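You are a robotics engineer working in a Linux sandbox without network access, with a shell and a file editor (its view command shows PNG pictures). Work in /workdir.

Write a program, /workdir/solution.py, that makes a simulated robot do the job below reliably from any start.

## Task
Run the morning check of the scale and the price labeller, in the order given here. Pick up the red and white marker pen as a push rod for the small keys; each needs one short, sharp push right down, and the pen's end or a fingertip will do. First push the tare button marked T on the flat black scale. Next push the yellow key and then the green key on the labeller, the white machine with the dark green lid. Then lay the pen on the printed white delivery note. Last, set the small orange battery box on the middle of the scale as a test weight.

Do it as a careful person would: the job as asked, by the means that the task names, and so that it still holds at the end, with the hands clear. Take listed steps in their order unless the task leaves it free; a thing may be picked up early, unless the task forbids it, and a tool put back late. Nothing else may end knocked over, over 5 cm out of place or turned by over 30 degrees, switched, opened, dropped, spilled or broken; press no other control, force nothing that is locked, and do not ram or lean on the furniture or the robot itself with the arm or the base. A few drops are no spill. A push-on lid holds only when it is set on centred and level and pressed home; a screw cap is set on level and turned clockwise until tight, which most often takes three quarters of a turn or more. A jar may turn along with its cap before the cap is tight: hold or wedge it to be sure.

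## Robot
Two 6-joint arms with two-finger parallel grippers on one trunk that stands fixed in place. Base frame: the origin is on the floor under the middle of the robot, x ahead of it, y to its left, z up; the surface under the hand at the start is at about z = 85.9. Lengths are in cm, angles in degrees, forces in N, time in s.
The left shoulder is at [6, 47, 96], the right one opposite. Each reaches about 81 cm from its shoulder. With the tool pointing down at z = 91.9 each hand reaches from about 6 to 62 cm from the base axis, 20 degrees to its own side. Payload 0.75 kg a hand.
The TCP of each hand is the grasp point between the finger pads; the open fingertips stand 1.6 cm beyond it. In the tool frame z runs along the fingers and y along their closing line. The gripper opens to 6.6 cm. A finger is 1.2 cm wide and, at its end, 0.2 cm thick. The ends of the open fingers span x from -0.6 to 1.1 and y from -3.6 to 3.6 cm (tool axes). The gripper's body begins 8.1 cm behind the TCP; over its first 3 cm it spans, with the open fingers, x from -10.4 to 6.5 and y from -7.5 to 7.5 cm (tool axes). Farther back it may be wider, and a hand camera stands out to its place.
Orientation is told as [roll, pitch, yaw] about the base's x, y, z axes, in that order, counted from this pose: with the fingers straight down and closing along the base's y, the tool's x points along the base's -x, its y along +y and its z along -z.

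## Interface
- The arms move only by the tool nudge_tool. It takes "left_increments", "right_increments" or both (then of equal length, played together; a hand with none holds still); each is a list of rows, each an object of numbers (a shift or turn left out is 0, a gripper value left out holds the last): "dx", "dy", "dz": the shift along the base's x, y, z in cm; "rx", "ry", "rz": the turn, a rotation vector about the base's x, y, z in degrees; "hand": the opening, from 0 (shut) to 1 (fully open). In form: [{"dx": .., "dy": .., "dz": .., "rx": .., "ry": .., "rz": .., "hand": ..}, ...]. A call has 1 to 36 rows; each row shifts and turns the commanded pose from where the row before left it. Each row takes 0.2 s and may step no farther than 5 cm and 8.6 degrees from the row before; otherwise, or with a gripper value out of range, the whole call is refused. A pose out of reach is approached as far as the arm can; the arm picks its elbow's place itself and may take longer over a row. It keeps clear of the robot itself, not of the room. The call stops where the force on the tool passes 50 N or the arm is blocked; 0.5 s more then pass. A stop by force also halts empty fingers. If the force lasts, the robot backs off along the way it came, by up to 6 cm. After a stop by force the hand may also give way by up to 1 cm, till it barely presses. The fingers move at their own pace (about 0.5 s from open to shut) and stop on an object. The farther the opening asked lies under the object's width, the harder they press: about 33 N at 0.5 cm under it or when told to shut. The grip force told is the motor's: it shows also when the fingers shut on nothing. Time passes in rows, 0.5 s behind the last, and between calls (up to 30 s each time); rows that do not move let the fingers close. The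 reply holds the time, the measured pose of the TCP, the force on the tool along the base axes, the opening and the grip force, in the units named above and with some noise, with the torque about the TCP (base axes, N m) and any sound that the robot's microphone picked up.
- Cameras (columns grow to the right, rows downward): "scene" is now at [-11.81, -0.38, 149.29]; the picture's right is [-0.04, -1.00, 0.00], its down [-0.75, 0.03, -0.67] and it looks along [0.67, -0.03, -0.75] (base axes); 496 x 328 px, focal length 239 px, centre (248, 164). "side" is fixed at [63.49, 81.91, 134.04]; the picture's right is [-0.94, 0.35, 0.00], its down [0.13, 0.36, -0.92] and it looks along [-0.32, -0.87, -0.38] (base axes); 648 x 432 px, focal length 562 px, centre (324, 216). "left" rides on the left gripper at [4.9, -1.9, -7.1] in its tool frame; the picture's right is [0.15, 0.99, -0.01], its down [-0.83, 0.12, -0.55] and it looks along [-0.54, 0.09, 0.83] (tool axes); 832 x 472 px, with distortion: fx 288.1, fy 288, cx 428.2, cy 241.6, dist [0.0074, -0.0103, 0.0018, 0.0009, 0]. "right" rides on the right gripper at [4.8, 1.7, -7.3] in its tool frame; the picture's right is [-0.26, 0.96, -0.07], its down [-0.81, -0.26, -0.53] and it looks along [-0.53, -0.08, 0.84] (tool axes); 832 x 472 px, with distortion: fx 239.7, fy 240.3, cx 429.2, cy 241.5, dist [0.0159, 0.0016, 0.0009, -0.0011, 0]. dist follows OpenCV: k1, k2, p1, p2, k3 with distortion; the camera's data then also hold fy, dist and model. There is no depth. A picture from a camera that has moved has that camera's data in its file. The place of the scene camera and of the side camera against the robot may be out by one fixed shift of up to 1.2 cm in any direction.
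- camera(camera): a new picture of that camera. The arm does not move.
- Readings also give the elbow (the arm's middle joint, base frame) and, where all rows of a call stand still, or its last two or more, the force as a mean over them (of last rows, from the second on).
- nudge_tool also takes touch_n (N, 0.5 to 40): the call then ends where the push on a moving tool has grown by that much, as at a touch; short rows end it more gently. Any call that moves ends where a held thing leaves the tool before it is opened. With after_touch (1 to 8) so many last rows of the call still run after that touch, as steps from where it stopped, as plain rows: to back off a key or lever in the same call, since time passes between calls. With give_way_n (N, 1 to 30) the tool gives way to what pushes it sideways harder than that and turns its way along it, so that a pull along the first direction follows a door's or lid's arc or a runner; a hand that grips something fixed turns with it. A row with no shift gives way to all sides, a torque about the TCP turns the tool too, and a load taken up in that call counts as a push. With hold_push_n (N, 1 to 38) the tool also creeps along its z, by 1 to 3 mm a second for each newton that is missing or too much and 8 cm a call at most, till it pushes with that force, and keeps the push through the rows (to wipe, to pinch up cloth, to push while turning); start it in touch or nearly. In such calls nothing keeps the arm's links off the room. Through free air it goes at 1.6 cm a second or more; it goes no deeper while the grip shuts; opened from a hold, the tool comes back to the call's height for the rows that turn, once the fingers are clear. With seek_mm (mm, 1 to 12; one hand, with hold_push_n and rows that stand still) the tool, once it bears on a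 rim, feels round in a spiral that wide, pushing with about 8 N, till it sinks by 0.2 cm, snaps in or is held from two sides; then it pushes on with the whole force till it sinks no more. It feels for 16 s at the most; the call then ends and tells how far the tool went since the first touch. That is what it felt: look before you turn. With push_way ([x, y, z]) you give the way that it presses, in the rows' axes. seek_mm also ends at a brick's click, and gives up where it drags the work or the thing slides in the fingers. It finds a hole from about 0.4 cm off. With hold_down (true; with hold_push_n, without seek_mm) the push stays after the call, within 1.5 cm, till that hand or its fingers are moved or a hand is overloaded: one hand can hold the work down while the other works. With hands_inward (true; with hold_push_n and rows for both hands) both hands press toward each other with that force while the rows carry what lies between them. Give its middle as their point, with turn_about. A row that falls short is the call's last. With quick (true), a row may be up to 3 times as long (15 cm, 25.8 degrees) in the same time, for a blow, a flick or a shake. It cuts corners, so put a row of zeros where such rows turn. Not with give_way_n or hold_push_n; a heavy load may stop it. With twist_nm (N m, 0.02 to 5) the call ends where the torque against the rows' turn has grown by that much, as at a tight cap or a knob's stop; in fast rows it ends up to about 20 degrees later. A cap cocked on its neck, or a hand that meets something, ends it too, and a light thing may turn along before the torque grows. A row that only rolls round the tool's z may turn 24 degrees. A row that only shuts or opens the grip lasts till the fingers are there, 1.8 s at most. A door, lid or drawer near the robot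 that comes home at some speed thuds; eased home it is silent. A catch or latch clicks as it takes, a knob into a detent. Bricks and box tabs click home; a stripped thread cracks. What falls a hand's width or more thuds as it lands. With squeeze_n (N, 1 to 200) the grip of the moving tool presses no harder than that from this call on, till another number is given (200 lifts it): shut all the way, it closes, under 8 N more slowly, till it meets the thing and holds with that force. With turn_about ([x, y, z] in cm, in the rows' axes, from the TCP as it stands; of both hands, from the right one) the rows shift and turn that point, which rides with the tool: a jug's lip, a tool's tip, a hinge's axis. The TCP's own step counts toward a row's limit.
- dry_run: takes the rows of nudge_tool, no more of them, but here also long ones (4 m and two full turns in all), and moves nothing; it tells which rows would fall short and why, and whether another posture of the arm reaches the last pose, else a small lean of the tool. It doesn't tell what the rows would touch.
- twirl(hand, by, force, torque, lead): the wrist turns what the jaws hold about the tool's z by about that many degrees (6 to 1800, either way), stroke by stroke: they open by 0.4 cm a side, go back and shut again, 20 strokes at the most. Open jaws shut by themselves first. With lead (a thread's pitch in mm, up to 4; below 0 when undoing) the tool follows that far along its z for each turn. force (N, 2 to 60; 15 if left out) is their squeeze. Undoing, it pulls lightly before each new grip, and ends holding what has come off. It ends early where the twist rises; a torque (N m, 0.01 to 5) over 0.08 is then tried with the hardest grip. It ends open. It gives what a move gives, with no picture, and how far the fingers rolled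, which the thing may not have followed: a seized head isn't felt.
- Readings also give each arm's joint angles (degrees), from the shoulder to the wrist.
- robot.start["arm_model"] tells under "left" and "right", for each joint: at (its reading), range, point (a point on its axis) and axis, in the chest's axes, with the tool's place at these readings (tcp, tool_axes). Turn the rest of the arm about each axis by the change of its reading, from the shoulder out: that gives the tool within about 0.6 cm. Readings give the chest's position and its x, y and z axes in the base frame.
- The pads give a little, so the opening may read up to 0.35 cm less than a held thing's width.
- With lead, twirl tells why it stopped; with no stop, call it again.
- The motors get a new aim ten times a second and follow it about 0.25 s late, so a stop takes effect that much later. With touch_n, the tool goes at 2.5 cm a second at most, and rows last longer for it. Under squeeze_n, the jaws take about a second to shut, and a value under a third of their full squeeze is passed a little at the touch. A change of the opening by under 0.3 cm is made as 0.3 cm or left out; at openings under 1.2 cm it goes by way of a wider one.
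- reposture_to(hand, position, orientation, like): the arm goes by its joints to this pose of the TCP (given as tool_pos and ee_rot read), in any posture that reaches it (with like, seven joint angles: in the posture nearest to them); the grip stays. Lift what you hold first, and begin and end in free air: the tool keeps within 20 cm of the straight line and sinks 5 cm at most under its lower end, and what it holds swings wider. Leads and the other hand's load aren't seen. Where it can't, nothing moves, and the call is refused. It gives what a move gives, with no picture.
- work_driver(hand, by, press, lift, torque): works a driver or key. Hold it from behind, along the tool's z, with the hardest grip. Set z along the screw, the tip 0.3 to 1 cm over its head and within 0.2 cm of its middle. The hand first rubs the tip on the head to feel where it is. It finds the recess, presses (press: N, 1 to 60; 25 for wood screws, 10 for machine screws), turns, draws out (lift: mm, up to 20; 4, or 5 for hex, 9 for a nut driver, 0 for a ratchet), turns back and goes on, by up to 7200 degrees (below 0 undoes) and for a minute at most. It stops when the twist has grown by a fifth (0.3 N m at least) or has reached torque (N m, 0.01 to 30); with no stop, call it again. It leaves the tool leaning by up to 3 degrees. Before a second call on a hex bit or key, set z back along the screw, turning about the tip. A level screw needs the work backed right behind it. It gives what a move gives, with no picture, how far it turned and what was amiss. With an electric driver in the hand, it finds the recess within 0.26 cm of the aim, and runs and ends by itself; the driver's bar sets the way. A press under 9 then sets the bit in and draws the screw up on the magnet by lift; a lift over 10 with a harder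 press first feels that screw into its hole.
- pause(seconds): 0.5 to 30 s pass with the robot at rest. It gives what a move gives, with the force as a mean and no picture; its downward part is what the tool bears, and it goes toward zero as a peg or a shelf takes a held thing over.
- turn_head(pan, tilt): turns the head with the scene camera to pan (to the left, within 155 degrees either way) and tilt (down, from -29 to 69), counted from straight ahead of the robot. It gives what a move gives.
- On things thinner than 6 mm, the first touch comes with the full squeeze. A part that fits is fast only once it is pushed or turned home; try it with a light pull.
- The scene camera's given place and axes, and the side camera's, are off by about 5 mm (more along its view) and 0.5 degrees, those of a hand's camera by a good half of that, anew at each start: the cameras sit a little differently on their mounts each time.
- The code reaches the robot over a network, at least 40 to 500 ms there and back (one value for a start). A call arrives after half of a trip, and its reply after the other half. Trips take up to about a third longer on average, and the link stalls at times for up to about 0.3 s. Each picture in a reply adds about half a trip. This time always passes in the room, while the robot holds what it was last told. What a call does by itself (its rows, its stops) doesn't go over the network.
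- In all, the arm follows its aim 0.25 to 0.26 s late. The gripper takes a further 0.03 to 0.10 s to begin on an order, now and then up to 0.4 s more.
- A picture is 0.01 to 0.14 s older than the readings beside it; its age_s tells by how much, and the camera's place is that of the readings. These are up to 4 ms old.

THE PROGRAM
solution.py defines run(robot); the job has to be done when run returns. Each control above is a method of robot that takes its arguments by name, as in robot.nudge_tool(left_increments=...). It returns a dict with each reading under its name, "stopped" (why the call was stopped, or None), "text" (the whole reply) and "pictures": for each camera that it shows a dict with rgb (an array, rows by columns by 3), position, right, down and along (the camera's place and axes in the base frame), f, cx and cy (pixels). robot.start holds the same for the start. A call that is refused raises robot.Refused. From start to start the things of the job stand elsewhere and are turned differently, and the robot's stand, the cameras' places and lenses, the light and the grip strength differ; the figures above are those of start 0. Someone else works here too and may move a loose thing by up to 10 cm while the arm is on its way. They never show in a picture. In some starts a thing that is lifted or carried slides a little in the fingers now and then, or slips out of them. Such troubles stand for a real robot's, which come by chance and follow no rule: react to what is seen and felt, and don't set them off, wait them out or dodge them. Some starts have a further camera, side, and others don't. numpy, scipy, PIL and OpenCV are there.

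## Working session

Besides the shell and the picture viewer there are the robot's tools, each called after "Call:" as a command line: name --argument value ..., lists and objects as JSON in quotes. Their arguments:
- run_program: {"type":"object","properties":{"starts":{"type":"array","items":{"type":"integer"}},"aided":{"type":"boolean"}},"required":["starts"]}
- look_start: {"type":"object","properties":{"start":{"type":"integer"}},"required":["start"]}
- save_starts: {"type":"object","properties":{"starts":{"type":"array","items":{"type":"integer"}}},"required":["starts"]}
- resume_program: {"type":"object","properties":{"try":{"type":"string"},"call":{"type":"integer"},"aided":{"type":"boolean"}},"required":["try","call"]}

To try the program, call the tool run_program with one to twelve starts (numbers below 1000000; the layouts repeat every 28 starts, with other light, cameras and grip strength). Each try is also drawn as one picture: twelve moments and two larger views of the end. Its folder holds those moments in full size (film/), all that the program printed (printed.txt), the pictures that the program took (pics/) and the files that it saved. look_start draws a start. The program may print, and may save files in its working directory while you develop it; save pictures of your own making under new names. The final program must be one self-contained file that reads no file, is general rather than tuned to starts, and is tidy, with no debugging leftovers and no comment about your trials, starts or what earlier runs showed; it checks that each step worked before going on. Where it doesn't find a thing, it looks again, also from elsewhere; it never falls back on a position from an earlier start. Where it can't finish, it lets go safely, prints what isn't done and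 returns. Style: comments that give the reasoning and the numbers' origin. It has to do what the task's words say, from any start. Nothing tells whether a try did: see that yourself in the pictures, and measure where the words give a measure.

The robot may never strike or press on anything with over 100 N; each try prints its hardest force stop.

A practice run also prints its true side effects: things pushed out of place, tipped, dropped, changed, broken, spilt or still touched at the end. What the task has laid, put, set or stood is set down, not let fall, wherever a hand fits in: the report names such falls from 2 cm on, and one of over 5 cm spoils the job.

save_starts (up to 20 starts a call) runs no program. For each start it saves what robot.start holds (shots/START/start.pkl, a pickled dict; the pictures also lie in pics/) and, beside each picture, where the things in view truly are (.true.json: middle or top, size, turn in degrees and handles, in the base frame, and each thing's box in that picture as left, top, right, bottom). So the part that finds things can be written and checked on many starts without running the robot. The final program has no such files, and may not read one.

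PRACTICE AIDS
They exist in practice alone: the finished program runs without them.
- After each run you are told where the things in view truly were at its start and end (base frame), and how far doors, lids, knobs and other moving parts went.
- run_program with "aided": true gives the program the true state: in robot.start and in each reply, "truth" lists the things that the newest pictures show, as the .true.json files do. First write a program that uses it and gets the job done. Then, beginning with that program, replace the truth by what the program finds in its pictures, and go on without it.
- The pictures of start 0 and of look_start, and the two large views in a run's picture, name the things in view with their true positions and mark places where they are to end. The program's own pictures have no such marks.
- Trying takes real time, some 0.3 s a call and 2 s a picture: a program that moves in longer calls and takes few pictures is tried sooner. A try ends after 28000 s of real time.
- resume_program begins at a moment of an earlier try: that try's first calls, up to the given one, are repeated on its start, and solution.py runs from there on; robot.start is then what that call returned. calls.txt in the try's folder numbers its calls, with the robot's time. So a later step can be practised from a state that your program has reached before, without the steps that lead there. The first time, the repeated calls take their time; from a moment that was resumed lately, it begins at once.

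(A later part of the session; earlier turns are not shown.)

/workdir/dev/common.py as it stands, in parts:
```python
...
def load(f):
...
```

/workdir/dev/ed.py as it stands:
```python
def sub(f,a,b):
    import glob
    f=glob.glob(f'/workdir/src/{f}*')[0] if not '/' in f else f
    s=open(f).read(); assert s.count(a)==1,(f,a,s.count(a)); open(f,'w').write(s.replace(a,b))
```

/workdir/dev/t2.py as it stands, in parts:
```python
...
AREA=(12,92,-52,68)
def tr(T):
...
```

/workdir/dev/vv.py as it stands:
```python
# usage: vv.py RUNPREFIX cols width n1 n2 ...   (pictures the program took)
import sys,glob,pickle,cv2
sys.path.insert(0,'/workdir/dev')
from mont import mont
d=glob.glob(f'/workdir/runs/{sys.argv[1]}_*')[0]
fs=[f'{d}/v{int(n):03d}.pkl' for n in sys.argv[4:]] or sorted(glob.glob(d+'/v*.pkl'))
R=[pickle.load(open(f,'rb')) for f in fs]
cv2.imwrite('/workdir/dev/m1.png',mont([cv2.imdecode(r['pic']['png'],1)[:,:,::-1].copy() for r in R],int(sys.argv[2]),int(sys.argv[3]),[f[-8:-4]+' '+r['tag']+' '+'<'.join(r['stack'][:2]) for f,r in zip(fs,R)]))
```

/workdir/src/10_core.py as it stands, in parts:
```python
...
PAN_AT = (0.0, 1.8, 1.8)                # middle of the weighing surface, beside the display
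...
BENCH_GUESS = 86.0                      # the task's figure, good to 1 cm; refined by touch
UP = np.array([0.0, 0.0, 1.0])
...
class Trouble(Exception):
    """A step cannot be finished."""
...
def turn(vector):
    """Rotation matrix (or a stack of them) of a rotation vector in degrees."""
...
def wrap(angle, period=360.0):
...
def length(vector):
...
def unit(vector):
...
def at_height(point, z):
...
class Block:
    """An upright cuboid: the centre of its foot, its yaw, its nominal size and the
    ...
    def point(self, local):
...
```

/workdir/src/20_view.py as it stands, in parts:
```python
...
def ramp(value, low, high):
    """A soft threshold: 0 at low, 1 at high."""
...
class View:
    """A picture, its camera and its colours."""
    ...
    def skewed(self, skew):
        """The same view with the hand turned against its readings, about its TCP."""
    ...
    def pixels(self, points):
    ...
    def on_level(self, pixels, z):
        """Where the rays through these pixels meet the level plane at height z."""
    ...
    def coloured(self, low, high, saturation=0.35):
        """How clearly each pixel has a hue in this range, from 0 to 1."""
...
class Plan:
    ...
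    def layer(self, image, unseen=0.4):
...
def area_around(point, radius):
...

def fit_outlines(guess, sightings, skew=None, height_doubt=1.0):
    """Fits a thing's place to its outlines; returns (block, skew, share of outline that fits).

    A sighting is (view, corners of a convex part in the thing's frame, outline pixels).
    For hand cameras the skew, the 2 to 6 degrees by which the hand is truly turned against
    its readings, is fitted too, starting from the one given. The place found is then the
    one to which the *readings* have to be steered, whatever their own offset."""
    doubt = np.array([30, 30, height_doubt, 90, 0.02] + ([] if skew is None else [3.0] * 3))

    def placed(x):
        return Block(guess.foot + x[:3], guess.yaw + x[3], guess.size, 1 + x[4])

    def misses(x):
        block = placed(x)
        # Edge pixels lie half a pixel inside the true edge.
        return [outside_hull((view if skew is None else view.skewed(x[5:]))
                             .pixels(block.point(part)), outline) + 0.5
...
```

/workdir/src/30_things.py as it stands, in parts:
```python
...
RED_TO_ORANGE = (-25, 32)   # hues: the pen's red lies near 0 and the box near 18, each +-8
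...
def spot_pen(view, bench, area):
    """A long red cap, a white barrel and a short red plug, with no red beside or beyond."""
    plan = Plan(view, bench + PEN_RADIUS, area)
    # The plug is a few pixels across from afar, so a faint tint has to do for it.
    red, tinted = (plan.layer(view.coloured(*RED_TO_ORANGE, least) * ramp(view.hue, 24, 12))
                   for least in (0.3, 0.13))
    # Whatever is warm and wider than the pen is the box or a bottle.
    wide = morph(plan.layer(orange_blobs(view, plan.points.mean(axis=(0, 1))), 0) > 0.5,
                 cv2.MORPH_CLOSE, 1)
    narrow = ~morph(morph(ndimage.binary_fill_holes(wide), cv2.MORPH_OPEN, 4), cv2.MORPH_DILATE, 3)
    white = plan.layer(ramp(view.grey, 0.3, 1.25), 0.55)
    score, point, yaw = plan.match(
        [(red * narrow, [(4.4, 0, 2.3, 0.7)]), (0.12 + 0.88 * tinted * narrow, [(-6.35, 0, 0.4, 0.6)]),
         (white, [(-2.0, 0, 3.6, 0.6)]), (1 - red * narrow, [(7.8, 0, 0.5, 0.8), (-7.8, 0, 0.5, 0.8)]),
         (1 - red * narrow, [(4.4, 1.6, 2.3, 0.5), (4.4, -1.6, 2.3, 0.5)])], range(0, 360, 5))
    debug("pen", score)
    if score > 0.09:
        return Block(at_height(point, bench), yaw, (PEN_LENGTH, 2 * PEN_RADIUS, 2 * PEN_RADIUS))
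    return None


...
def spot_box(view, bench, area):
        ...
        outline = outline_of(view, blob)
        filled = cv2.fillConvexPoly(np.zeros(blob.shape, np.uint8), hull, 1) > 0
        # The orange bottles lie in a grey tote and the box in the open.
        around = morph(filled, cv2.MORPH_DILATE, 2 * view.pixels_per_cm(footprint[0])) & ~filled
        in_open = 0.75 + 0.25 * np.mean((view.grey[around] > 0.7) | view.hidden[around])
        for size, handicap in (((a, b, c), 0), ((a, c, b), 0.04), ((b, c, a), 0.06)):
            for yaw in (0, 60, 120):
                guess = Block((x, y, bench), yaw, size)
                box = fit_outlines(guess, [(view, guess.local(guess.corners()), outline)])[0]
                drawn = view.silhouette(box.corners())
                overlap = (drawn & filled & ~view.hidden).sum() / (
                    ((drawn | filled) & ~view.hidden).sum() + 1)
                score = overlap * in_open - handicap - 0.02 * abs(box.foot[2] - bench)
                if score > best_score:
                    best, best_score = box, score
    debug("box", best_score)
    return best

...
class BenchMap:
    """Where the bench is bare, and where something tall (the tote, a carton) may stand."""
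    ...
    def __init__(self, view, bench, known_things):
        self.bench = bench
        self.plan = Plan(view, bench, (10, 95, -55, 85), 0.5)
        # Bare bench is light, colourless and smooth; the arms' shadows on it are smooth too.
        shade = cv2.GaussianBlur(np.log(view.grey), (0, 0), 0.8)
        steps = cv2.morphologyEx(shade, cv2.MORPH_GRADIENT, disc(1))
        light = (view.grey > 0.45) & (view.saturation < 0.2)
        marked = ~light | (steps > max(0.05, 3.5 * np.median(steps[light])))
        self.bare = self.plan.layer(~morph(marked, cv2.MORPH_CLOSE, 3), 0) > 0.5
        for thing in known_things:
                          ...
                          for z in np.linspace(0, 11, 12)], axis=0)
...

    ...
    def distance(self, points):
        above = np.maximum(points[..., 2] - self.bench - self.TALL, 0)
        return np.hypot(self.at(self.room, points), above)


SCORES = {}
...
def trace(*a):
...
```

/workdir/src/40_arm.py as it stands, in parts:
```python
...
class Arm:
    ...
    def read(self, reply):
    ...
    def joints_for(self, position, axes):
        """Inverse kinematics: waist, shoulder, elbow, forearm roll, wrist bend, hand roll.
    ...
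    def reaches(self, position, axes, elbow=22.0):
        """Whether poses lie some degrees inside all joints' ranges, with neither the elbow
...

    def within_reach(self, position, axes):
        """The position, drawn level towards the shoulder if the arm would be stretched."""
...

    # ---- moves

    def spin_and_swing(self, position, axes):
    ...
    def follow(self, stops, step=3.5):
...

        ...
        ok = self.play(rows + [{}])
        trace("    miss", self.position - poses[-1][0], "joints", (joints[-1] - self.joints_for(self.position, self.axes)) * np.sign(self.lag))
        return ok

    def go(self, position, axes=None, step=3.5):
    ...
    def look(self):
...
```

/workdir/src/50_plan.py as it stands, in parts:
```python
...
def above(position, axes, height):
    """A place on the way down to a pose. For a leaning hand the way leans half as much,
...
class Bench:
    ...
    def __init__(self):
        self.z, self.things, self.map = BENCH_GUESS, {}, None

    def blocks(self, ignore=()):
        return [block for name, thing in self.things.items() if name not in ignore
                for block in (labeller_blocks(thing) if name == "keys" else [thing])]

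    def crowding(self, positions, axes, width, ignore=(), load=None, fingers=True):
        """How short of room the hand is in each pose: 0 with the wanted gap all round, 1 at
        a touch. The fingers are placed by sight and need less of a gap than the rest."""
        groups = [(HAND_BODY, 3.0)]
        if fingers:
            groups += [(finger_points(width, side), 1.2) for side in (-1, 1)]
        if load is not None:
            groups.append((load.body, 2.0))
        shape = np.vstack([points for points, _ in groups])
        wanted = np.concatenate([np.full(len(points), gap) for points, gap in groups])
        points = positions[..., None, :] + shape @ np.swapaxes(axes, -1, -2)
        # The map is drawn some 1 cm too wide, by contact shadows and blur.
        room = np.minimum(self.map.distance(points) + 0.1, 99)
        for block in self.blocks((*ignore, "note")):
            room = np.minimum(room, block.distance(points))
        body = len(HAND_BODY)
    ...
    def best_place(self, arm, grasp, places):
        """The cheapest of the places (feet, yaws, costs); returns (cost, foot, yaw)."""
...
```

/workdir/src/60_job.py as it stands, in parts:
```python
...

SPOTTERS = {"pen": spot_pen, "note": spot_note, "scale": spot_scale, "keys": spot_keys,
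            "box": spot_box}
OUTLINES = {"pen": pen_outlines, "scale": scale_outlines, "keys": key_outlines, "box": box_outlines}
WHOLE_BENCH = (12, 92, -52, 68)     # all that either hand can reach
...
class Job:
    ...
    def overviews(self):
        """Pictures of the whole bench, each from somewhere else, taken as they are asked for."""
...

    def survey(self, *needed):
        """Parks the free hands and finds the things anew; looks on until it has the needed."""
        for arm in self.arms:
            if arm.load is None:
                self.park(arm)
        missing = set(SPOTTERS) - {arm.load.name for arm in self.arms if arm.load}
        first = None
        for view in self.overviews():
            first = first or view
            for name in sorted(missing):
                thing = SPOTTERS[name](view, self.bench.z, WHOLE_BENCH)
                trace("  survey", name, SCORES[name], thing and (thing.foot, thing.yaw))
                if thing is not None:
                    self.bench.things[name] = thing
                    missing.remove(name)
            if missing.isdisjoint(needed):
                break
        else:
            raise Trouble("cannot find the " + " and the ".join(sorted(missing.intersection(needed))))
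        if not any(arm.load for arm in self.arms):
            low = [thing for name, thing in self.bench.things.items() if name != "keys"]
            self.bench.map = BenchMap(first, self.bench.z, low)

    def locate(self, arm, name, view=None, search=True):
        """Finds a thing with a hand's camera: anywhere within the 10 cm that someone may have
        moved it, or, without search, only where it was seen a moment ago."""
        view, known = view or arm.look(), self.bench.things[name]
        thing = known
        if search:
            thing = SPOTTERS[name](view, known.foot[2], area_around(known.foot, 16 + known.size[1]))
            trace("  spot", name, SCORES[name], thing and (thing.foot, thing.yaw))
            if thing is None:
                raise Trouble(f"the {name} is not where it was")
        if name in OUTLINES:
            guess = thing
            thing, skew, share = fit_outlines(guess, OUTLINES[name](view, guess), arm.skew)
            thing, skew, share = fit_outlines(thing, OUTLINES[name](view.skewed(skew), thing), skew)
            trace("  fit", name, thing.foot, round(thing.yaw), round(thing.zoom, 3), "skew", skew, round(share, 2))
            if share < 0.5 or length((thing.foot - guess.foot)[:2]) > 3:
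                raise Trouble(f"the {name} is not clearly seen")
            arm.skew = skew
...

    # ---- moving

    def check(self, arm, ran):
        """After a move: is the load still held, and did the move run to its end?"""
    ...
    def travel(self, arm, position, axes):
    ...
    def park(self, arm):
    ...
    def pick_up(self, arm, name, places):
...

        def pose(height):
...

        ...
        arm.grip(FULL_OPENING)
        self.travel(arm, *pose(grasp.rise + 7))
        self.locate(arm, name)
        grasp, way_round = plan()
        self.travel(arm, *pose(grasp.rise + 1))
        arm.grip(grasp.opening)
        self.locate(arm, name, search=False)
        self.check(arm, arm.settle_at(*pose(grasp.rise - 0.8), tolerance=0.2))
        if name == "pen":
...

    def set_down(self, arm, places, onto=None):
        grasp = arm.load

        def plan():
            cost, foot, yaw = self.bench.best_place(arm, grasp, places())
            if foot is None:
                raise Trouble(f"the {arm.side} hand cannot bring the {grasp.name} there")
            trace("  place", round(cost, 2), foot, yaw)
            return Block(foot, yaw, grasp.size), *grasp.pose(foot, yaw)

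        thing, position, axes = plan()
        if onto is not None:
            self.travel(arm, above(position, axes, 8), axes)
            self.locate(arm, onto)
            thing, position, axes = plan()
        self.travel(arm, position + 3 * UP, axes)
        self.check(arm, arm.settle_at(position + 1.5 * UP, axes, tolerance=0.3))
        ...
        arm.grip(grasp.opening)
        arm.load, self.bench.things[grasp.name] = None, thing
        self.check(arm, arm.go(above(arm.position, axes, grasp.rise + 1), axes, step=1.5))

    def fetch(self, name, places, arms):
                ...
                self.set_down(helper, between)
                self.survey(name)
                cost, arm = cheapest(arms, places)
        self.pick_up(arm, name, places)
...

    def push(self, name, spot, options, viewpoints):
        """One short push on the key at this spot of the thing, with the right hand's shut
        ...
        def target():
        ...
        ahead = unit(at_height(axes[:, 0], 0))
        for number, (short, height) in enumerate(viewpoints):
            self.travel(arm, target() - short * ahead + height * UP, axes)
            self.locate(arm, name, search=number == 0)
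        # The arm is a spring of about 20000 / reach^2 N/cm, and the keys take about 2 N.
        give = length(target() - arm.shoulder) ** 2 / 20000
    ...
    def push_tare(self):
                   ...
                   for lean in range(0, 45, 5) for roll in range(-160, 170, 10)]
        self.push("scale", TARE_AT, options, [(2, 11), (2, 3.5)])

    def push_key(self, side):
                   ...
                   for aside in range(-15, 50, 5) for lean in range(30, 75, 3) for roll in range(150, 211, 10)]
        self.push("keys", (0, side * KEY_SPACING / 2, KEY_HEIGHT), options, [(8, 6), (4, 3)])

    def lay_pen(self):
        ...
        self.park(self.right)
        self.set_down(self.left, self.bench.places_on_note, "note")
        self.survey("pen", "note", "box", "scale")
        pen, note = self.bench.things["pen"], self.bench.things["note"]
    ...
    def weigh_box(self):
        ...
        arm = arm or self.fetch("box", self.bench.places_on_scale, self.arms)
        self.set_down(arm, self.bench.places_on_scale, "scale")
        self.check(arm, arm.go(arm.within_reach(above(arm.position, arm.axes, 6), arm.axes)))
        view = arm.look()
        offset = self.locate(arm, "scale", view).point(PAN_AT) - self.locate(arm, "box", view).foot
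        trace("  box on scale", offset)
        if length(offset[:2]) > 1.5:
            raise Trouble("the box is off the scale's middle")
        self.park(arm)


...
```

Call:
run_program --starts '[0]' --aided true

```text
start 0: the program ran to its end; ended at 62 s after 29 calls; force stops 0; side effects: none; picture: runs/008_start0/film.png
truly, at the start (base frame, cm): marker pen middle [41.9, 31.1, 86.8], turned -175.0 degrees; kitchen scale tare button middle [52.6, -32.1, 87.8], slid to -0.0 (shut 0.0, open 0.2); clear key middle [67.1, -17.8, 96.1], slid to -0.0 (shut 0.0, open 0.2); print key middle [66.5, -12.3, 96.1], slid to -0.0 (shut 0.0, open 0.2); delivery note middle [56.8, 3.1, 85.9], turned -163.0 degrees; battery box middle [36.7, -3.9, 87.9], turned 38.0 degrees; kitchen scale pan top [49.3, -20.8, 87.7], turned -12.0 degrees; kitchen scale middle [49.0, -22.5, 86.8], turned -12.0 degrees
truly, at the end (base frame, cm): marker pen middle [41.9, 31.1, 86.8], turned -175.0 degrees; clear key middle [67.1, -17.8, 96.1], slid to -0.0 (shut 0.0, open 0.2); print key middle [66.5, -12.3, 96.1], slid to -0.0 (shut 0.0, open 0.2); delivery note middle [56.8, 3.1, 85.9], turned -163.0 degrees; battery box middle [36.7, -3.9, 87.9], turned 38.0 degrees; kitchen scale pan top [49.3, -20.8, 87.7], turned -12.0 degrees; bathroom cleaner cap middle [60.6, 43.8, 89.4], turned 155.0 degrees; left bench drawer middle [40.7, 36.0, 74.0], slid to 0.0 (shut 0.0, open 33.0); boxed bulb middle [73.3, 17.1, 91.7], turned -68.0 degrees; grey tote middle [60.2, 55.1, 91.4], turned -115.0 degrees; bathroom cleaner bottle middle [64.8, 53.0, 89.4], turned 155.0 degrees; bathroom cleaner bottle middle [55.5, 57.3, 89.4], turned 155.0 degrees; fabric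 softener pouch middle [89.3, 30.1, 104.1], turned -59.0 degrees; kitchen scale middle [49.0, -22.5, 86.8], turned -12.0 degrees
truly, parts that move: kitchen scale tare button slides from 0 (shut) to 2 (open) mm: -0 at the start, -0 to -0 on the way, -0 at the end; clear key slides from 0 (shut) to 2 (open) mm: -0 at the start, -0 to -0 on the way, -0 at the end; print key slides from 0 (shut) to 2 (open) mm: -0 at the start, -0 to -0 on the way, -0 at the end; left bench drawer slides from 0 (shut) to 330 (open) mm: 0 at the start, 0 to 0 on the way, 0 at the end
```

```bash
cd /workdir && cat runs/008_start0/printed.txt | cut -c1-220; python dev/vv.py 008 2 800
```

```text
STEP pick up the pen
  #1 t4.0 L 16 [24.23, 54.99, 113.67] [-1.3, 0.0, 0.1] F [-7.6, -4.3, -9.2] w 6.6 0.1 park<survey 
    miss [ 0.23 -0.01  0.67] joints [-0.89 -1.04 -2.04 -1.23  1.53 -0.44]
  #2 t6.8 R 10 [26.16, -47.12, 113.4] [0.3, 0.3, 0.0] F [9.9, 2.0, 7.3] w 6.6 0.1 park<survey 
    miss [ 0.16 -0.12  0.4 ] joints [-0.63  0.68  1.26 -0.31 -0.89 -0.55]
  #4 pic v001 scene  overviews<survey<hold_pen
  survey box 0.8921949553073325 (array([37.48, -3.95, 85.58]), 36.37054027836252)
  survey keys 0.4235033392906189 (array([ 66.9, -15.4,  86. ]), 9.0)
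  survey note 0.7894500494003296 (array([57.2,  2.8, 86. ]), 18.0)
  survey pen 0.4167812168598175 (array([43.2, 31.2, 86. ]), 185.0)
  survey scale 0.7768595218658447 (array([ 48.4, -22.4,  86. ]), 348.0)
  fetch pen left 0.8942336416205364
  grasp 0.89 lean 35 yaw 365 offset [0.36 0.   1.89]
  #5 t13.0 L 2 [24.23, 55.01, 113.68] [-1.4, 0.0, 0.1] F [-6.9, -5.0, -8.6] w 6.6 0.1 grip<pick_up 
  #6 t17.0 L 16 [39.24, 31.16, 98.2] [0.8, -35.0, 4.6] F [-0.3, -0.8, 7.3] w 6.6 0.0 travel<pick_up 
    miss [-0.58  0.26 -0.39] joints [-0.62  0.59 -1.41 -1.06  0.14 -1.25]
  #7 pic v002 left  locate<pick_up<fetch
  spot pen 0.16787056624889374 (array([42.6, 30.6, 86. ]), 180.0)
  fit pen [44.94 31.13 83.19] 182 0.993 skew [0.54 0.57 0.  ] 0.67
  grasp 1.11 lean 30 yaw 362 offset [0.41 0.   1.9 ]
  #8 t20.4 L 7 [43.52, 31.33, 89.72] [0.1, -29.6, 2.3] F [0.9, -2.2, 8.1] w 6.6 0.0 travel<pick_up 
    miss [-0.48  0.24 -0.07] joints [-0.02  0.67 -0.91  0.39  0.06  0.35]
  #9 t21.6 L 2 [43.58, 31.44, 89.63] [0.4, -29.9, 2.3] F [1.6, -0.7, 7.0] w 4.59 0.2 grip<pick_up 
  #10 pic v003 left  locate<pick_up<fetch
  fit pen [41.58 30.7  85.99] 183 1.001 skew [-0.13  1.9   0.  ] 1.0
Trying to pick up the pen: the pen is not clearly seen.
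STEP pick up the pen
  #11 t26.5 L 17 [24.57, 54.8, 113.55] [-0.9, 0.1, 0.3] F [9.6, 3.2, 5.0] w 4.59 0.1 park<survey 
    miss [ 0.57 -0.2   0.55] joints [ 0.4   1.35  2.02  0.82 -1.11  0.92]
  #13 pic v004 scene  overviews<survey
  survey box 0.8925431127780156 (array([37.48, -3.95, 85.58]), 36.37054027836252)
  survey keys 0.44278615713119507 (array([ 66.9, -15.1,  86. ]), 9.0)
  survey note 0.7941822409629822 (array([57.2,  2.8, 86. ]), 18.0)
  survey pen 0.3778018057346344 (array([43.2, 31.2, 86. ]), 185.0)
  survey scale 0.7782558798789978 (array([ 48.4, -22.4,  86. ]), 348.0)
  #15 pic v005 scene  overviews<survey<hold_pen
  survey box 0.8893599246517375 (array([37.51, -3.97, 85.56]), 35.97958668243532)
  survey keys 0.4229651093482971 (array([ 66.9, -15.4,  86. ]), 9.0)
  survey note 0.796838641166687 (array([57.2,  2.8, 86. ]), 18.0)
  survey pen 0.3708198070526123 (array([43.2, 31.2, 86. ]), 185.0)
  survey scale 0.7776346206665039 (array([ 48.4, -22.4,  86. ]), 348.0)
  fetch pen left 0.8938976900793124
  grasp 0.89 lean 35 yaw 365 offset [0.36 0.   1.89]
  #16 t37.9 L 2 [24.56, 54.81, 113.55] [-1.1, 0.0, 0.4] F [9.4, 1.5, 6.4] w 6.6 0.1 grip<pick_up 
  #17 t41.9 L 16 [39.84, 30.66, 98.02] [1.3, -35.0, 4.5] F [0.4, -0.5, 6.3] w 6.6 0.2 travel<pick_up 
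    miss [ 0.02 -0.24 -0.57] joints [-0.89 -1.2   0.05 -1.63  0.4  -1.93]
  #18 pic v006 left  locate<pick_up<fetch
  spot pen 0.1324608325958252 (array([53.4, 26.6, 86. ]), 320.0)
  fit pen [52.2  25.88 86.19] 311 1.001 skew [-0.27 -0.23  0.  ] 0.92
  grasp 4.31 lean 20 yaw 491 offset [0.54 0.   1.89]
  #19 t49.1 L 25 [52.32, 25.69, 92.5] [0.2, -22.1, 130.9] F [-6.7, 3.0, 3.3] w 6.6 0.1 travel<pick_up 
    miss [-0.09  0.05 -0.27] joints [ 0.18 -2.82  4.42  0.76  3.61  0.35]
  #20 t50.5 L 2 [52.32, 25.74, 92.24] [0.2, -22.5, 131.1] F [-15.5, 9.0, -1.3] w 4.59 0.1 grip<pick_up 
  #21 pic v007 left  locate<pick_up<fetch
  fit pen [50.83 26.33 84.88] 300 0.999 skew [ 0.64  0.19 -0.02] 1.0
  #22 t52.9 L 4 [50.66, 26.39, 89.13] [0.6, -20.3, 119.4] F [24.5, -11.4, -1.3] w 4.59 0.1 go<settle_at 
    miss [-0.17  0.05 -0.53] joints [ 0.06  0.27 -0.6   0.27 -0.36 -0.16]
  #23 t54.4 L 3 [50.46, 26.76, 87.65] [-0.3, -19.9, 119.7] F [25.3, -13.4, -2.1] w 4.59 0.0 go<pick_up 
    miss [-0.18  0.09  0.09] joints [ 0.09 -0.75 -1.21 -0.18 -0.68 -0.14]
  #24 t55.5 L 1 [50.57, 26.72, 87.61] [-0.5, -19.5, 119.9] F [17.7, -10.9, -1.9] w 4.59 0.1 touch_down<pick_up 
  #25 t56.6 L 1 [50.6, 26.72, 87.58] [-0.6, -19.4, 119.9] F [20.1, -11.8, 4.0] w 4.62 0.8 touch_down<pick_up 
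  #26 t57.6 L 1 [50.51, 26.77, 87.61] [-0.4, -19.6, 119.9] F [-2.9, 1.3, -6.2] w 4.59 0.0 touch_down<pick_up 
  at grasp [-0.05 -0.03  0.85]
  #27 t59.1 L 2 [50.55, 26.72, 87.87] [-0.4, -19.6, 120.0] F [-8.5, 3.5, -6.1] w 0.0 25.0 grip<pick_up 
  #28 t60.8 L 2 [50.55, 26.72, 87.87] [-0.4, -19.6, 120.0] F [1.7, -1.4, -4.2] w 4.62 0.1 grip<pick_up 
  #29 t62.3 L 3 [51.14, 26.13, 91.92] [-0.2, -19.5, 119.7] F [-23.5, 13.3, -3.2] w 4.62 0.0 go<pick_up 
    miss [0.15 0.07 0.46] joints [ 0.17  0.37 -0.31  0.02 -0.1  -0.29]
Trying to pick up the pen: the fingers missed the pen.
Not done: pick up the pen; push the tare button; push the yellow key; push the green key; lay the pen on the note; set the box on the scale.
                                                                                                                                                                                                                            
```

View /workdir/dev/m1.png

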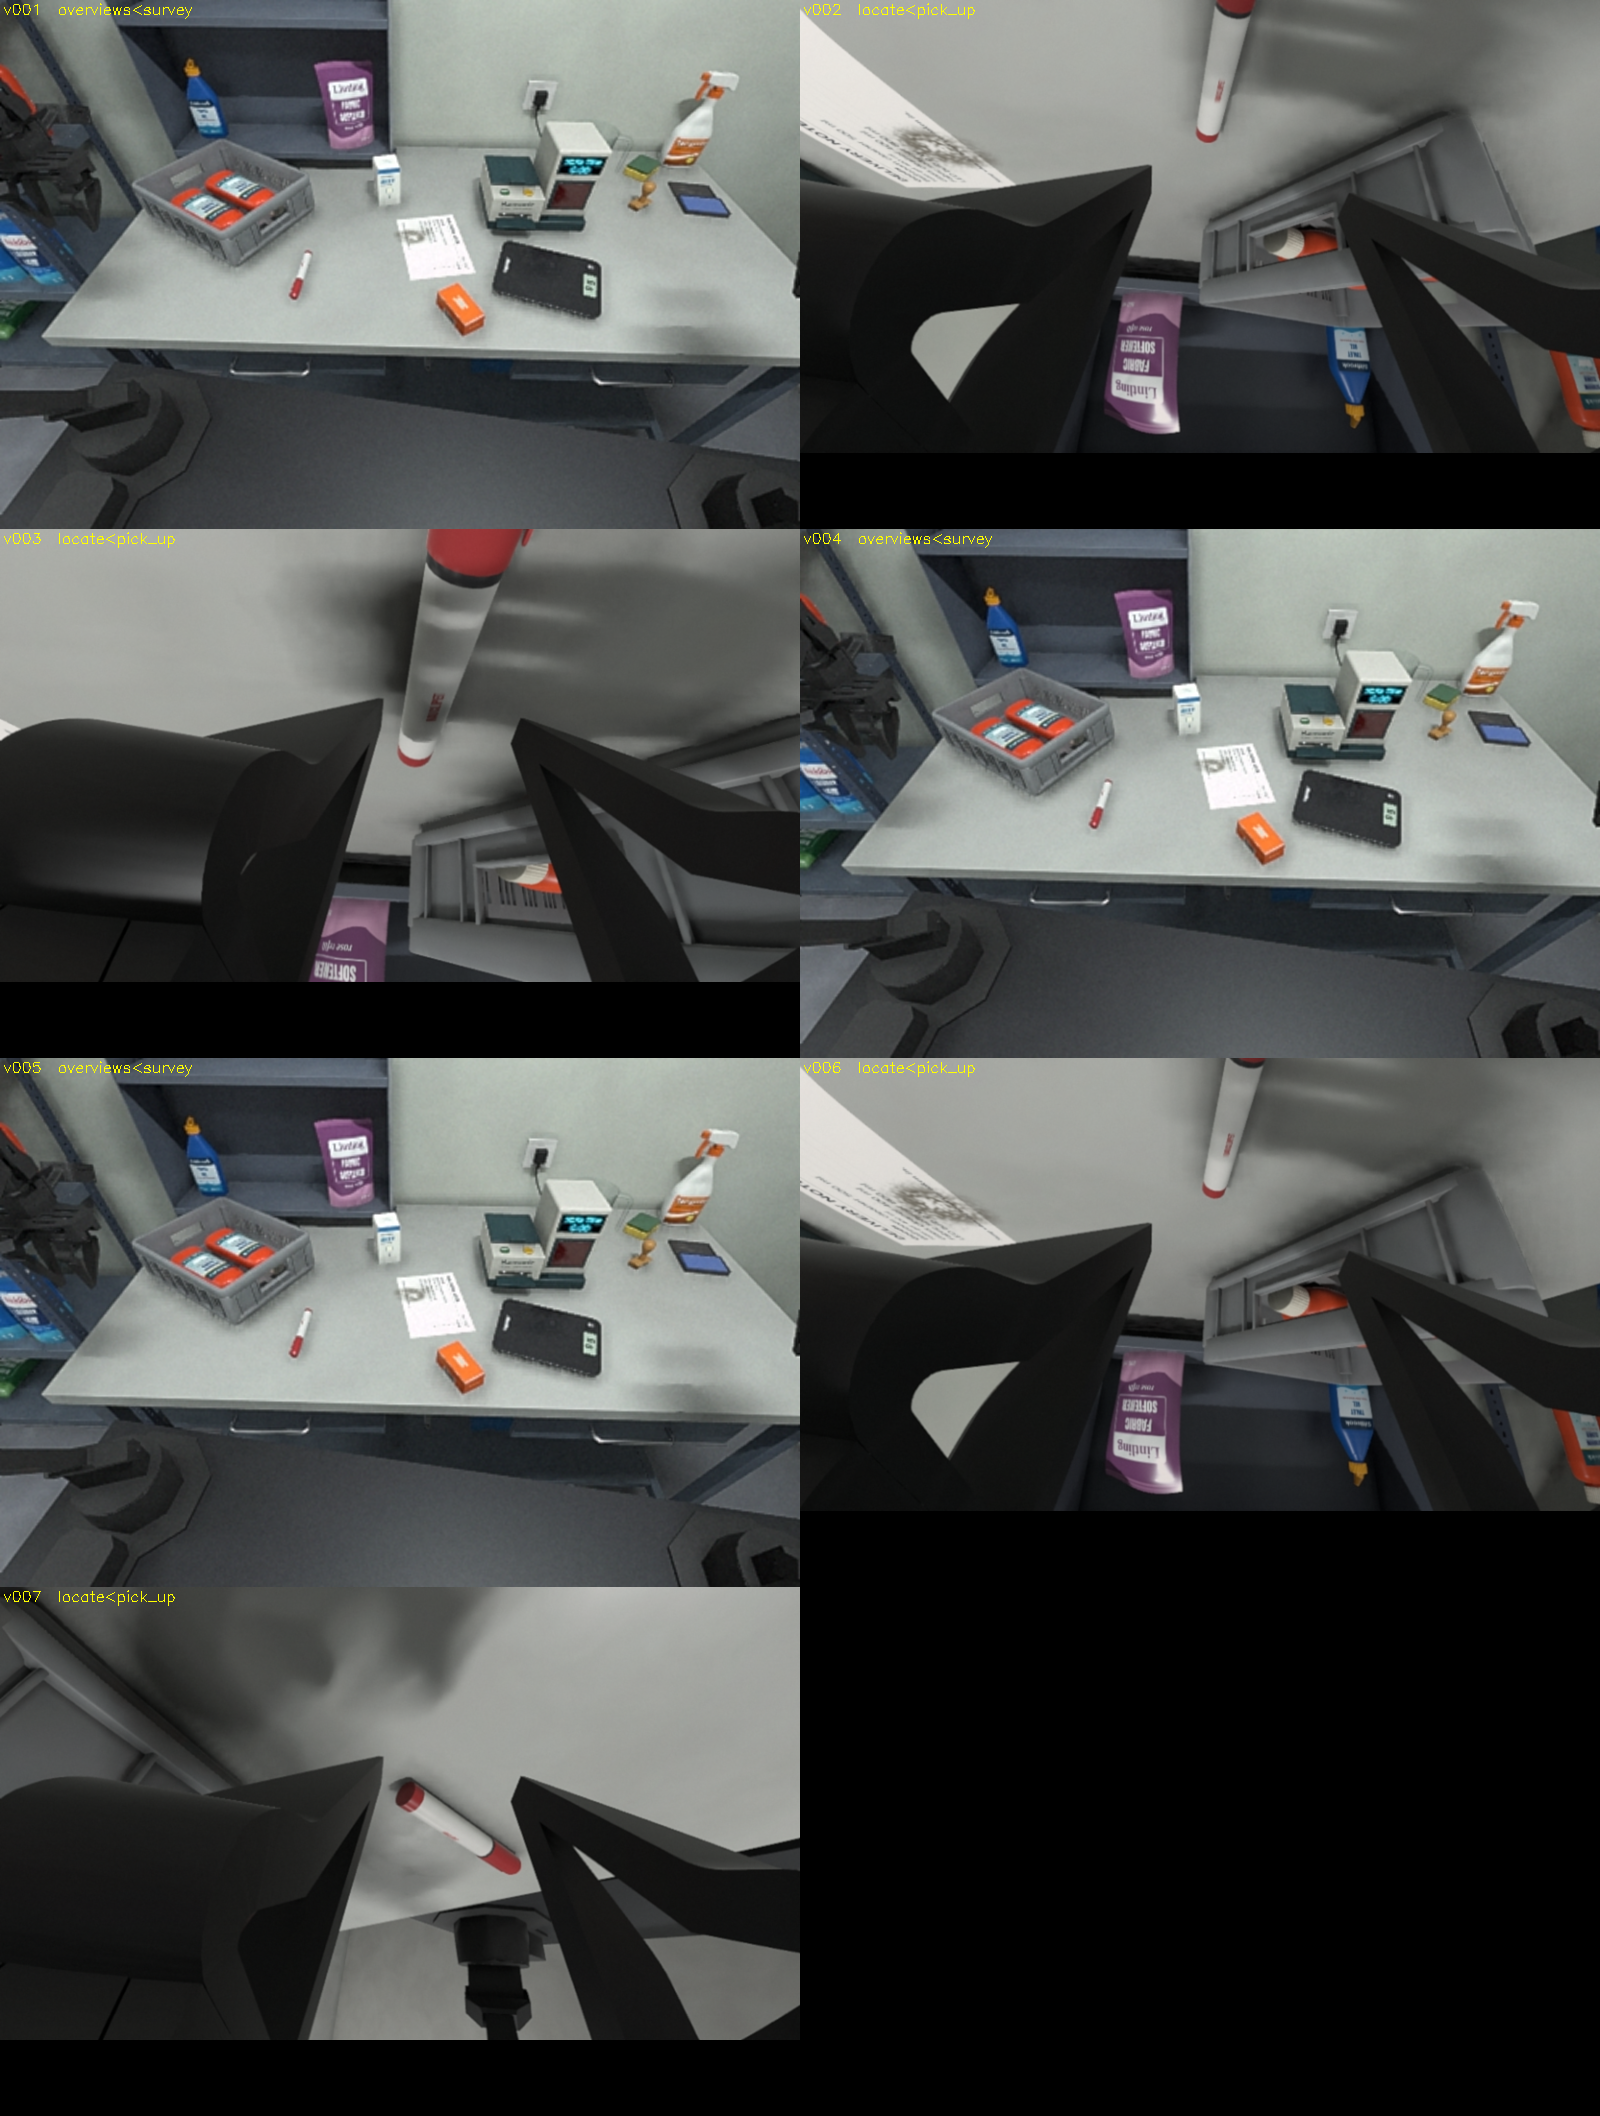

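```bash
cd /workdir && python dev/t2.py 'runs/007_*/v001.pkl'
```

```text
start1 |pen 0.69 1.1,-0.1,-3 |note 0.88 1.0,-0.7,0 |scale 0.83 0.6,-1.4,1 |keys 0.63 1.5,-1.2,0 |box 0.92 1.4,-0.9,-1 4.0 2.7s
start11 |pen 0.47 -0.8,-0.7,0 |note 0.84 -0.8,-0.7,1 |scale 0.78 -1.4,-0.9,2 |keys 0.61 -1.1,-0.8,0 |box 0.89 -0.7,-1.0,-2 4.0 2.8s
start14 |pen 0.78 0.2,0.3,0 |note 0.89 0.3,-0.0,-1 |scale 0.82 0.1,0.1,2 |keys 0.79 0.3,0.0,1 |box 0.81 0.4,0.1,1 4.0 2.7s
start15 |pen 0.69 1.1,1.2,-2 |note 0.76 1.2,0.5,1 |scale 0.84 0.7,-0.1,1 |keys 0.82 1.2,0.1,0 |box 0.92 0.9,0.4,1 4.0 2.9s
start19 |pen 0.69 0.2,0.6,-2 |note 0.81 -0.4,0.1,0 |scale 0.74 -0.4,0.2,-1 |keys 0.65 -0.6,0.4,1 |box 0.86 0.2,0.3,-1 4.0 2.6s
start22 |pen 0.61 -0.8,1.8,2 |note 0.94 -0.9,1.3,0 |scale 0.75 -1.3,1.7,0 |keys 0.88 -1.9,1.8,0 |box 0.90 -1.0,1.4,-1 4.0 2.8s
start24 |pen 0.63 0.1,-0.6,1 |note 0.91 -0.3,0.2,-1 |scale 0.76 -0.1,0.8,2 |keys 0.82 -0.5,0.8,4 |box 0.92 0.6,0.5,-1 4.0 2.8s
start26 |pen 0.83 -0.3,-1.0,-2 |note 0.86 -0.2,-1.3,-1 |scale 0.81 -0.4,-1.3,0 |keys 0.67 -0.2,-1.1,-0 |box 0.86 -0.2,-1.3,-0 4.0 2.7s
start3 |pen 0.79 -1.2,-0.0,-1 |note 0.94 -1.5,-0.2,-1 |scale 0.72 -1.1,0.3,2 |keys 0.51 -1.7,0.4,1 |box 0.89 -0.5,0.1,1 4.0 2.8s
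start6 |pen 0.83 0.6,0.9,0 |note 0.91 0.2,0.6,-1 |scale 0.82 -0.2,1.1,2 |keys 0.83 -0.3,1.0,2 |box 0.89 0.7,0.9,3 4.0 2.8s
start7 |pen 0.40 2.5,-0.5,0 |note 0.61 2.8,-0.7,-1 |scale 0.80 1.7,-2.2,3 |keys 0.69 3.0,-1.8,-1 |box 0.94 1.5,-1.1,-1 4.0 2.6s
start9 |pen 0.21 1.7,-0.2,0 |note 0.81 1.6,0.1,-1 |scale 0.80 0.8,-0.5,0 |keys 0.58 1.5,-0.8,2 |box 0.90 1.5,-0.2,-1 4.0 2.8s
```

```bash
cd /workdir && cat > dev/t5.py <<'E'
exec(open('/workdir/dev/t2.py').read().split("if __name__")[0])
for f in sorted(glob.glob(sys.argv[1])):
    r=load(f);v=View(r['pic']);T=tr(r['truth']);o=f.split('/')[1][4:]
    for k,fn,ol,per in(('pen',spot_pen,pen_outlines,360),('scale',spot_scale,scale_outlines,360),('box',spot_box,box_outlines,180)):
        b=fn(v,86,AREA);b.foot[2]=86
        b,_,sh=fit_outlines(b,ol(v,b)[:2],None,0.05)
        o+=f' |{k} {sh:.2f} z{b.zoom:.3f} '+'%.1f,%.1f,%.0f'%(*(b.foot-T[k][0])[:2],wrap(b.yaw-T[k][1],per))
    print(o)
E
python dev/t5.py 'runs/007_*/v001.pkl'
```

```text
start1 |pen 1.00 z0.997 1.1,0.0,-2 |scale 1.00 z0.988 1.3,-1.4,-1 |box 1.00 z0.994 1.2,-0.9,-1
start11 |pen 1.00 z0.996 -0.3,-1.0,-4 |scale 1.00 z0.978 -0.6,-1.0,-1 |box 1.00 z0.995 -0.8,-1.0,-2
start14 |pen 1.00 z0.995 0.0,0.2,-3 |scale 1.00 z0.984 0.7,-0.1,-1 |box 1.00 z0.996 0.3,0.0,1
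start15 |pen 1.00 z1.000 1.1,0.8,0 |scale 1.00 z1.000 1.0,-0.3,-1 |box 1.00 z1.002 1.0,0.4,1
start19 |pen 1.00 z0.996 -0.4,0.6,-3 |scale 1.00 z0.976 0.2,0.2,-0 |box 1.00 z0.994 -0.1,0.3,-1
start22 |pen 1.00 z0.999 -0.9,1.5,2 |scale 1.00 z0.979 -1.0,1.7,-0 |box 1.00 z0.992 -1.2,1.5,-1
start24 |pen 1.00 z0.996 -0.1,-0.5,-0 |scale 1.00 z0.977 0.4,0.8,0 |box 1.00 z0.984 0.2,0.5,-1
start26 |pen 1.00 z0.998 -0.3,-1.2,0 |scale 1.00 z0.985 0.3,-1.3,-2 |box 1.00 z0.999 -0.2,-1.3,-0
start3 |pen 1.00 z0.999 -1.0,-0.6,5 |scale 1.00 z0.974 -0.7,0.1,-1 |box 1.00 z0.984 -0.8,-0.0,2
start6 |pen 1.00 z0.999 0.4,0.9,1 |scale 1.00 z0.981 0.4,0.8,-1 |box 1.00 z0.990 0.4,0.9,3
start7 |pen 1.00 z0.999 2.1,-0.8,0 |scale 1.00 z1.005 2.2,-2.1,0 |box 1.00 z1.003 1.6,-1.1,-1
start9 |pen 1.00 z0.999 1.3,-0.0,1 |scale 1.00 z0.983 1.5,-0.8,-2 |box 1.00 z0.992 1.4,-0.3,-1
```

```bash
cd /workdir && python - <<'E'
exec(open('/workdir/dev/ed.py').read())
sub('20','''def fit_outlines(guess, sightings, skew=None, height_doubt=1.0):''','''def fit_outlines(guess, sightings, doubts, skew=None):''')
sub('20','''    doubt = np.array([30, 30, height_doubt, 90, 0.02] + ([] if skew is None else [3.0] * 3))
''','''    level, height, yaw = doubts
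    doubt = np.array([level, level, height, yaw, 0.02] + ([] if skew is None else [3.0] * 3))
''')
sub('20','''outline pixels).
    For hand''','''outline pixels).
    The doubts tell how far the guess may be out: sideways, in height and in yaw.
    For hand''')
sub('30','''outline)])[0]
''','''outline)], (30, 1, 90))[0]
''')
sub('30','''    red, tinted = (plan.layer(view.coloured(*RED_TO_ORANGE, least) * ramp(view.hue, 24, 12))
                   for least in (0.3, 0.13))''','''    red, tinted = (plan.layer(view.coloured(*RED_TO_ORANGE, least) * ramp(view.hue, 24, 12), 0.1)
                   for least in (0.3, 0.13))''')
sub('40','''    # ---- moves
''','''    def viewpoint(self, point, axes, distance):
        """The pose that lies this far back from a point along the fingers; the camera then
        sees the point clear of them. The hand leans outward as far as its reach needs."""
        outward = unit(np.cross(point - self.shoulder, UP))
        leant = turn(np.outer(np.arange(0, 61, 5), outward)) @ axes
        positions = point - distance * leant[..., 2]
        first = np.argmax(self.reaches(positions, leant, 28))
        return positions[first], leant[first]

    # ---- moves
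''')
sub('50','''        self.z, self.things, self.map = BENCH_GUESS, {}, None
''','''        self.z, self.things, self.map = BENCH_GUESS, {}, None
        self.surveyed, self.disagreements, self.correction = {}, {}, np.zeros(3)

    def seen_from_afar(self, name, thing):
        self.things[name], self.surveyed[name] = thing, thing.foot - self.correction

    def seen_from_near(self, name, thing):
        """The scene camera is out by up to 3 cm, and by much the same all over the bench.
        So what a hand's camera finds corrects the places of the other things too, unless
        the difference is so large that the thing must have been moved."""
        difference = thing.foot - self.surveyed.pop(name, np.inf)
        if length(difference) < 4:
            self.disagreements[name] = difference
            shift = np.median(list(self.disagreements.values()), axis=0) - self.correction
            self.correction += shift
            self.z += shift[2]
            self.map.plan.points += shift
            for other in self.things.values():
                other.foot += shift * (other is not thing)
        self.things[name] = thing
''')
sub('30','''        self.bench = bench
        self.plan''','''        self.plan''')
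sub('30','''points[..., 2] - self.bench - self.TALL''','''points[..., 2] - self.plan.points[0, 0, 2] - self.TALL''')
s=open('src/60_job.py').read()
a=s.index('    def survey(');b=s.index('    # ---- moving')
s=s[:a]+'''    def survey(self, *needed):
        """Parks the free hands and finds the things anew; looks on until it has the needed."""
        busy = [arm for arm in self.arms if arm.load is not None]
        for arm in self.arms:
            if arm not in busy:
                self.park(arm)
        # An arm that is still over the bench may hide things, which then keep their places.
        missing, views = set(needed if busy else SPOTTERS), []
        for view in self.overviews():
            view.position = view.position + self.bench.correction
            views.append(view)
            for name in filter(missing.__contains__, SPOTTERS):
                thing = SPOTTERS[name](view, self.bench.z, WHOLE_BENCH)
                if thing is None:
                    trace("  survey MISSED", name, SCORES[name])
                    continue
                if name in ("pen", "box", "scale"):
                    thing = self.put_on_ground(view, name, thing)
                trace("  survey", name, round(SCORES[name], 2), thing.foot, round(thing.yaw), thing.size[2])
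                self.bench.seen_from_afar(name, thing)
                missing.remove(name)
            if missing.isdisjoint(needed):
                break
        else:
            raise Trouble("cannot find the " + " and the ".join(sorted(missing.intersection(needed))))
        if not busy:
            low = [thing for name, thing in self.bench.things.items() if name != "keys"]
            self.bench.map = BenchMap(views[0], self.bench.z, low)

    def put_on_ground(self, view, name, thing):
        """A far picture tells no depth, so the thing is taken to rest on the bench or the scale."""
        middle = view.pixels(thing.point(UP * thing.size[2] / 2))

        def foot_at(z):
            return at_height(view.on_level(middle, z + thing.size[2] / 2), z)

        thing.foot, scale = foot_at(self.bench.z), self.bench.things.get("scale")
        if name != "scale" and scale is not None:
            on_scale = foot_at(scale.point(PAN_AT)[2])
            if scale.distance(on_scale) < 0.1:
                thing.foot = on_scale
        # The letter T, the scale's third outline, is too small to be seen from afar.
        return fit_outlines(thing, OUTLINES[name](view, thing)[:2], (3, 0.05, 10))[0]

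    def locate(self, arm, name, near):
        """Finds a thing with a hand's camera. The first look searches all round, since someone
        may have moved it by 10 cm; the look from near checks and refines the first."""
        view, guess = arm.look(), self.bench.things[name]
        if not near:
            guess = SPOTTERS[name](view, guess.foot[2], area_around(guess.foot, 16 + guess.size[1]))
            trace("  spot", name, round(SCORES[name], 2), guess and (guess.foot, round(guess.yaw), guess.size[2]))
            if guess is None:
                raise Trouble(f"the {name} is not where it was")
        thing, skew = guess, arm.skew
        for _ in range(2):
            sightings = OUTLINES[name](view.skewed(skew), thing)
            thing, skew, share = fit_outlines(guess, sightings, (1.5, 0.5, 5) if near else (3, 0.7, 15), skew)
        trace("  fit", name, thing.foot, round(thing.yaw), round(thing.zoom, 3), "skew", skew, round(share, 2), [len(s[2]) for s in sightings])
        if (share < 0.5 or sum(len(outline) for _, _, outline in sightings) < 20
                or length(thing.foot - guess.foot) > 3.5):
            raise Trouble(f"the {name} is not clearly seen")
        arm.skew = skew
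        if near:
            self.bench.seen_from_near(name, thing)
        else:
            self.bench.things[name] = thing

'''+s[b:]
open('src/60_job.py','w').write(s)
sub('60','''SPOTTERS = {"pen": spot_pen, "note": spot_note, "scale": spot_scale, "keys": spot_keys,
            "box": spot_box}''','''SPOTTERS = {"scale": spot_scale, "keys": spot_keys, "note": spot_note, "pen": spot_pen,
            "box": spot_box}''')
sub('60','''        self.travel(arm, *pose(grasp.rise + 7))
        self.locate(arm, name)
''','''        self.travel(arm, *arm.viewpoint(self.bench.things[name].foot + UP, pose(0)[1], 16))
        self.locate(arm, name, near=False)
''')
sub('60','''        self.locate(arm, name, search=False)
''','''        self.locate(arm, name, near=True)
''')
sub('60','''    def set_down(self, arm, places, onto=None):
        grasp = arm.load

        def plan():
            cost, foot, yaw = self.bench.best_place(arm, grasp, places())
            if foot is None:
                raise Trouble(f"the {arm.side} hand cannot bring the {grasp.name} there")
            trace("  place", round(cost, 2), foot, yaw)
            return Block(foot, yaw, grasp.size), *grasp.pose(foot, yaw)

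        thing, position, axes = plan()
        if onto is not None:
            self.travel(arm, above(position, axes, 8), axes)
            self.locate(arm, onto)
            thing, position, axes = plan()
''','''    def set_down(self, arm, places):
        grasp = arm.load
        cost, foot, yaw = self.bench.best_place(arm, grasp, places())
        if foot is None:
            raise Trouble(f"the {arm.side} hand cannot bring the {grasp.name} there")
        trace("  place", round(cost, 2), foot, yaw)
        position, axes = grasp.pose(foot, yaw)
''')
sub('60','''None, thing
''','''None, Block(foot, yaw, grasp.size)
''')
sub('60','''        for number, (short, height) in enumerate(viewpoints):
            self.travel(arm, target() - short * ahead + height * UP, axes)
            self.locate(arm, name, search=number == 0)
''','''        self.travel(arm, *arm.viewpoint(target() - beside / 2 * ahead, axes, 12))
        self.locate(arm, name, near=False)
        self.travel(arm, target() - beside * ahead + 3.5 * UP, axes)
        self.locate(arm, name, near=True)
''')
sub('60','options, viewpoints):','options, beside):')
sub('60','[(2, 11), (2, 3.5)]','beside=2.0')
sub('60','[(8, 6), (4, 3)]','beside=5.0')
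sub('60',''', "note")
        self.survey(''',''')
        self.survey(''')
sub('60','''self.bench.places_on_scale, "scale")
        self.check(arm, arm.go(arm.within_reach(above(arm.position, arm.axes, 6), arm.axes)))
        view = arm.look()
        offset = self.locate(arm, "scale", view).point(PAN_AT) - self.locate(arm, "box", view).foot
''','''self.bench.places_on_scale)
        self.survey("scale", "box")
        offset = self.bench.things["scale"].point(PAN_AT) - self.bench.things["box"].foot
''')
sub('60','''middle")
        self.park(arm)
''','''middle")
''')
sub('40','''        trace("    miss", self.position - poses[-1][0], "joints", (joints[-1] - self.joints_for(self.position, self.axes)) * np.sign(self.lag))
''','''        trace("      miss", self.position - poses[-1][0])
''')
E
./mk
```

```text
(no output)
```

Call:
run_program --starts '[0]' --aided true

```text
start 0: the program ran to its end; ended at 60 s after 32 calls; force stops 0; side effects: marker is still touched; picture: runs/009_start0/film.png
truly, at the start (base frame, cm): marker pen middle [41.9, 31.1, 86.8], turned -175.0 degrees; kitchen scale tare button middle [52.6, -32.1, 87.8], slid to -0.0 (shut 0.0, open 0.2); clear key middle [67.1, -17.8, 96.1], slid to -0.0 (shut 0.0, open 0.2); print key middle [66.5, -12.3, 96.1], slid to -0.0 (shut 0.0, open 0.2); delivery note middle [56.8, 3.1, 85.9], turned -163.0 degrees; battery box middle [36.7, -3.9, 87.9], turned 38.0 degrees; kitchen scale pan top [49.3, -20.8, 87.7], turned -12.0 degrees; kitchen scale middle [49.0, -22.5, 86.8], turned -12.0 degrees
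truly, at the end (base frame, cm): marker pen middle [39.9, 28.7, 95.5], turned -175.0 degrees; kitchen scale tare button middle [52.6, -32.1, 87.8], slid to -0.0 (shut 0.0, open 0.2); clear key middle [67.1, -17.8, 96.1], slid to -0.0 (shut 0.0, open 0.2); print key middle [66.5, -12.3, 96.1], slid to -0.0 (shut 0.0, open 0.2); delivery note middle [56.8, 3.1, 85.9], turned -163.0 degrees; battery box middle [36.7, -3.9, 87.9], turned 38.0 degrees; kitchen scale pan top [49.3, -20.8, 87.7], turned -12.0 degrees; left bench drawer middle [40.7, 36.0, 74.0], slid to 0.0 (shut 0.0, open 33.0); bathroom cleaner cap middle [60.6, 43.8, 89.4], turned 155.0 degrees; kitchen scale middle [49.0, -22.5, 86.8], turned -12.0 degrees; grey tote middle [60.2, 55.1, 91.4], turned -115.0 degrees; bathroom cleaner bottle middle [55.5, 57.3, 89.4], turned 155.0 degrees; boxed bulb middle [73.3, 17.1, 91.7], turned -68.0 degrees; bathroom cleaner bottle middle [64.8, 53.0, 89.4], turned 155.0 degrees; right bench drawer middle [49.6, -39.5, 74.0], slid to 0.0 (shut 0.0, open 33.0)
truly, parts that move: kitchen scale tare button slides from 0 (shut) to 2 (open) mm: -0 at the start, -0 to -0 on the way, -0 at the end; clear key slides from 0 (shut) to 2 (open) mm: -0 at the start, -0 to -0 on the way, -0 at the end; print key slides from 0 (shut) to 2 (open) mm: -0 at the start, -0 to -0 on the way, -0 at the end; left bench drawer slides from 0 (shut) to 330 (open) mm: 0 at the start, 0 to 0 on the way, 0 at the end; right bench drawer slides from 0 (shut) to 330 (open) mm: 0 at the start, 0 to 0 on the way, 0 at the end; labeller roll lid turns from 0 (shut) to 105 (open) degrees: -0 at the start, -0 to -0 on the way, -0 at the end
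```

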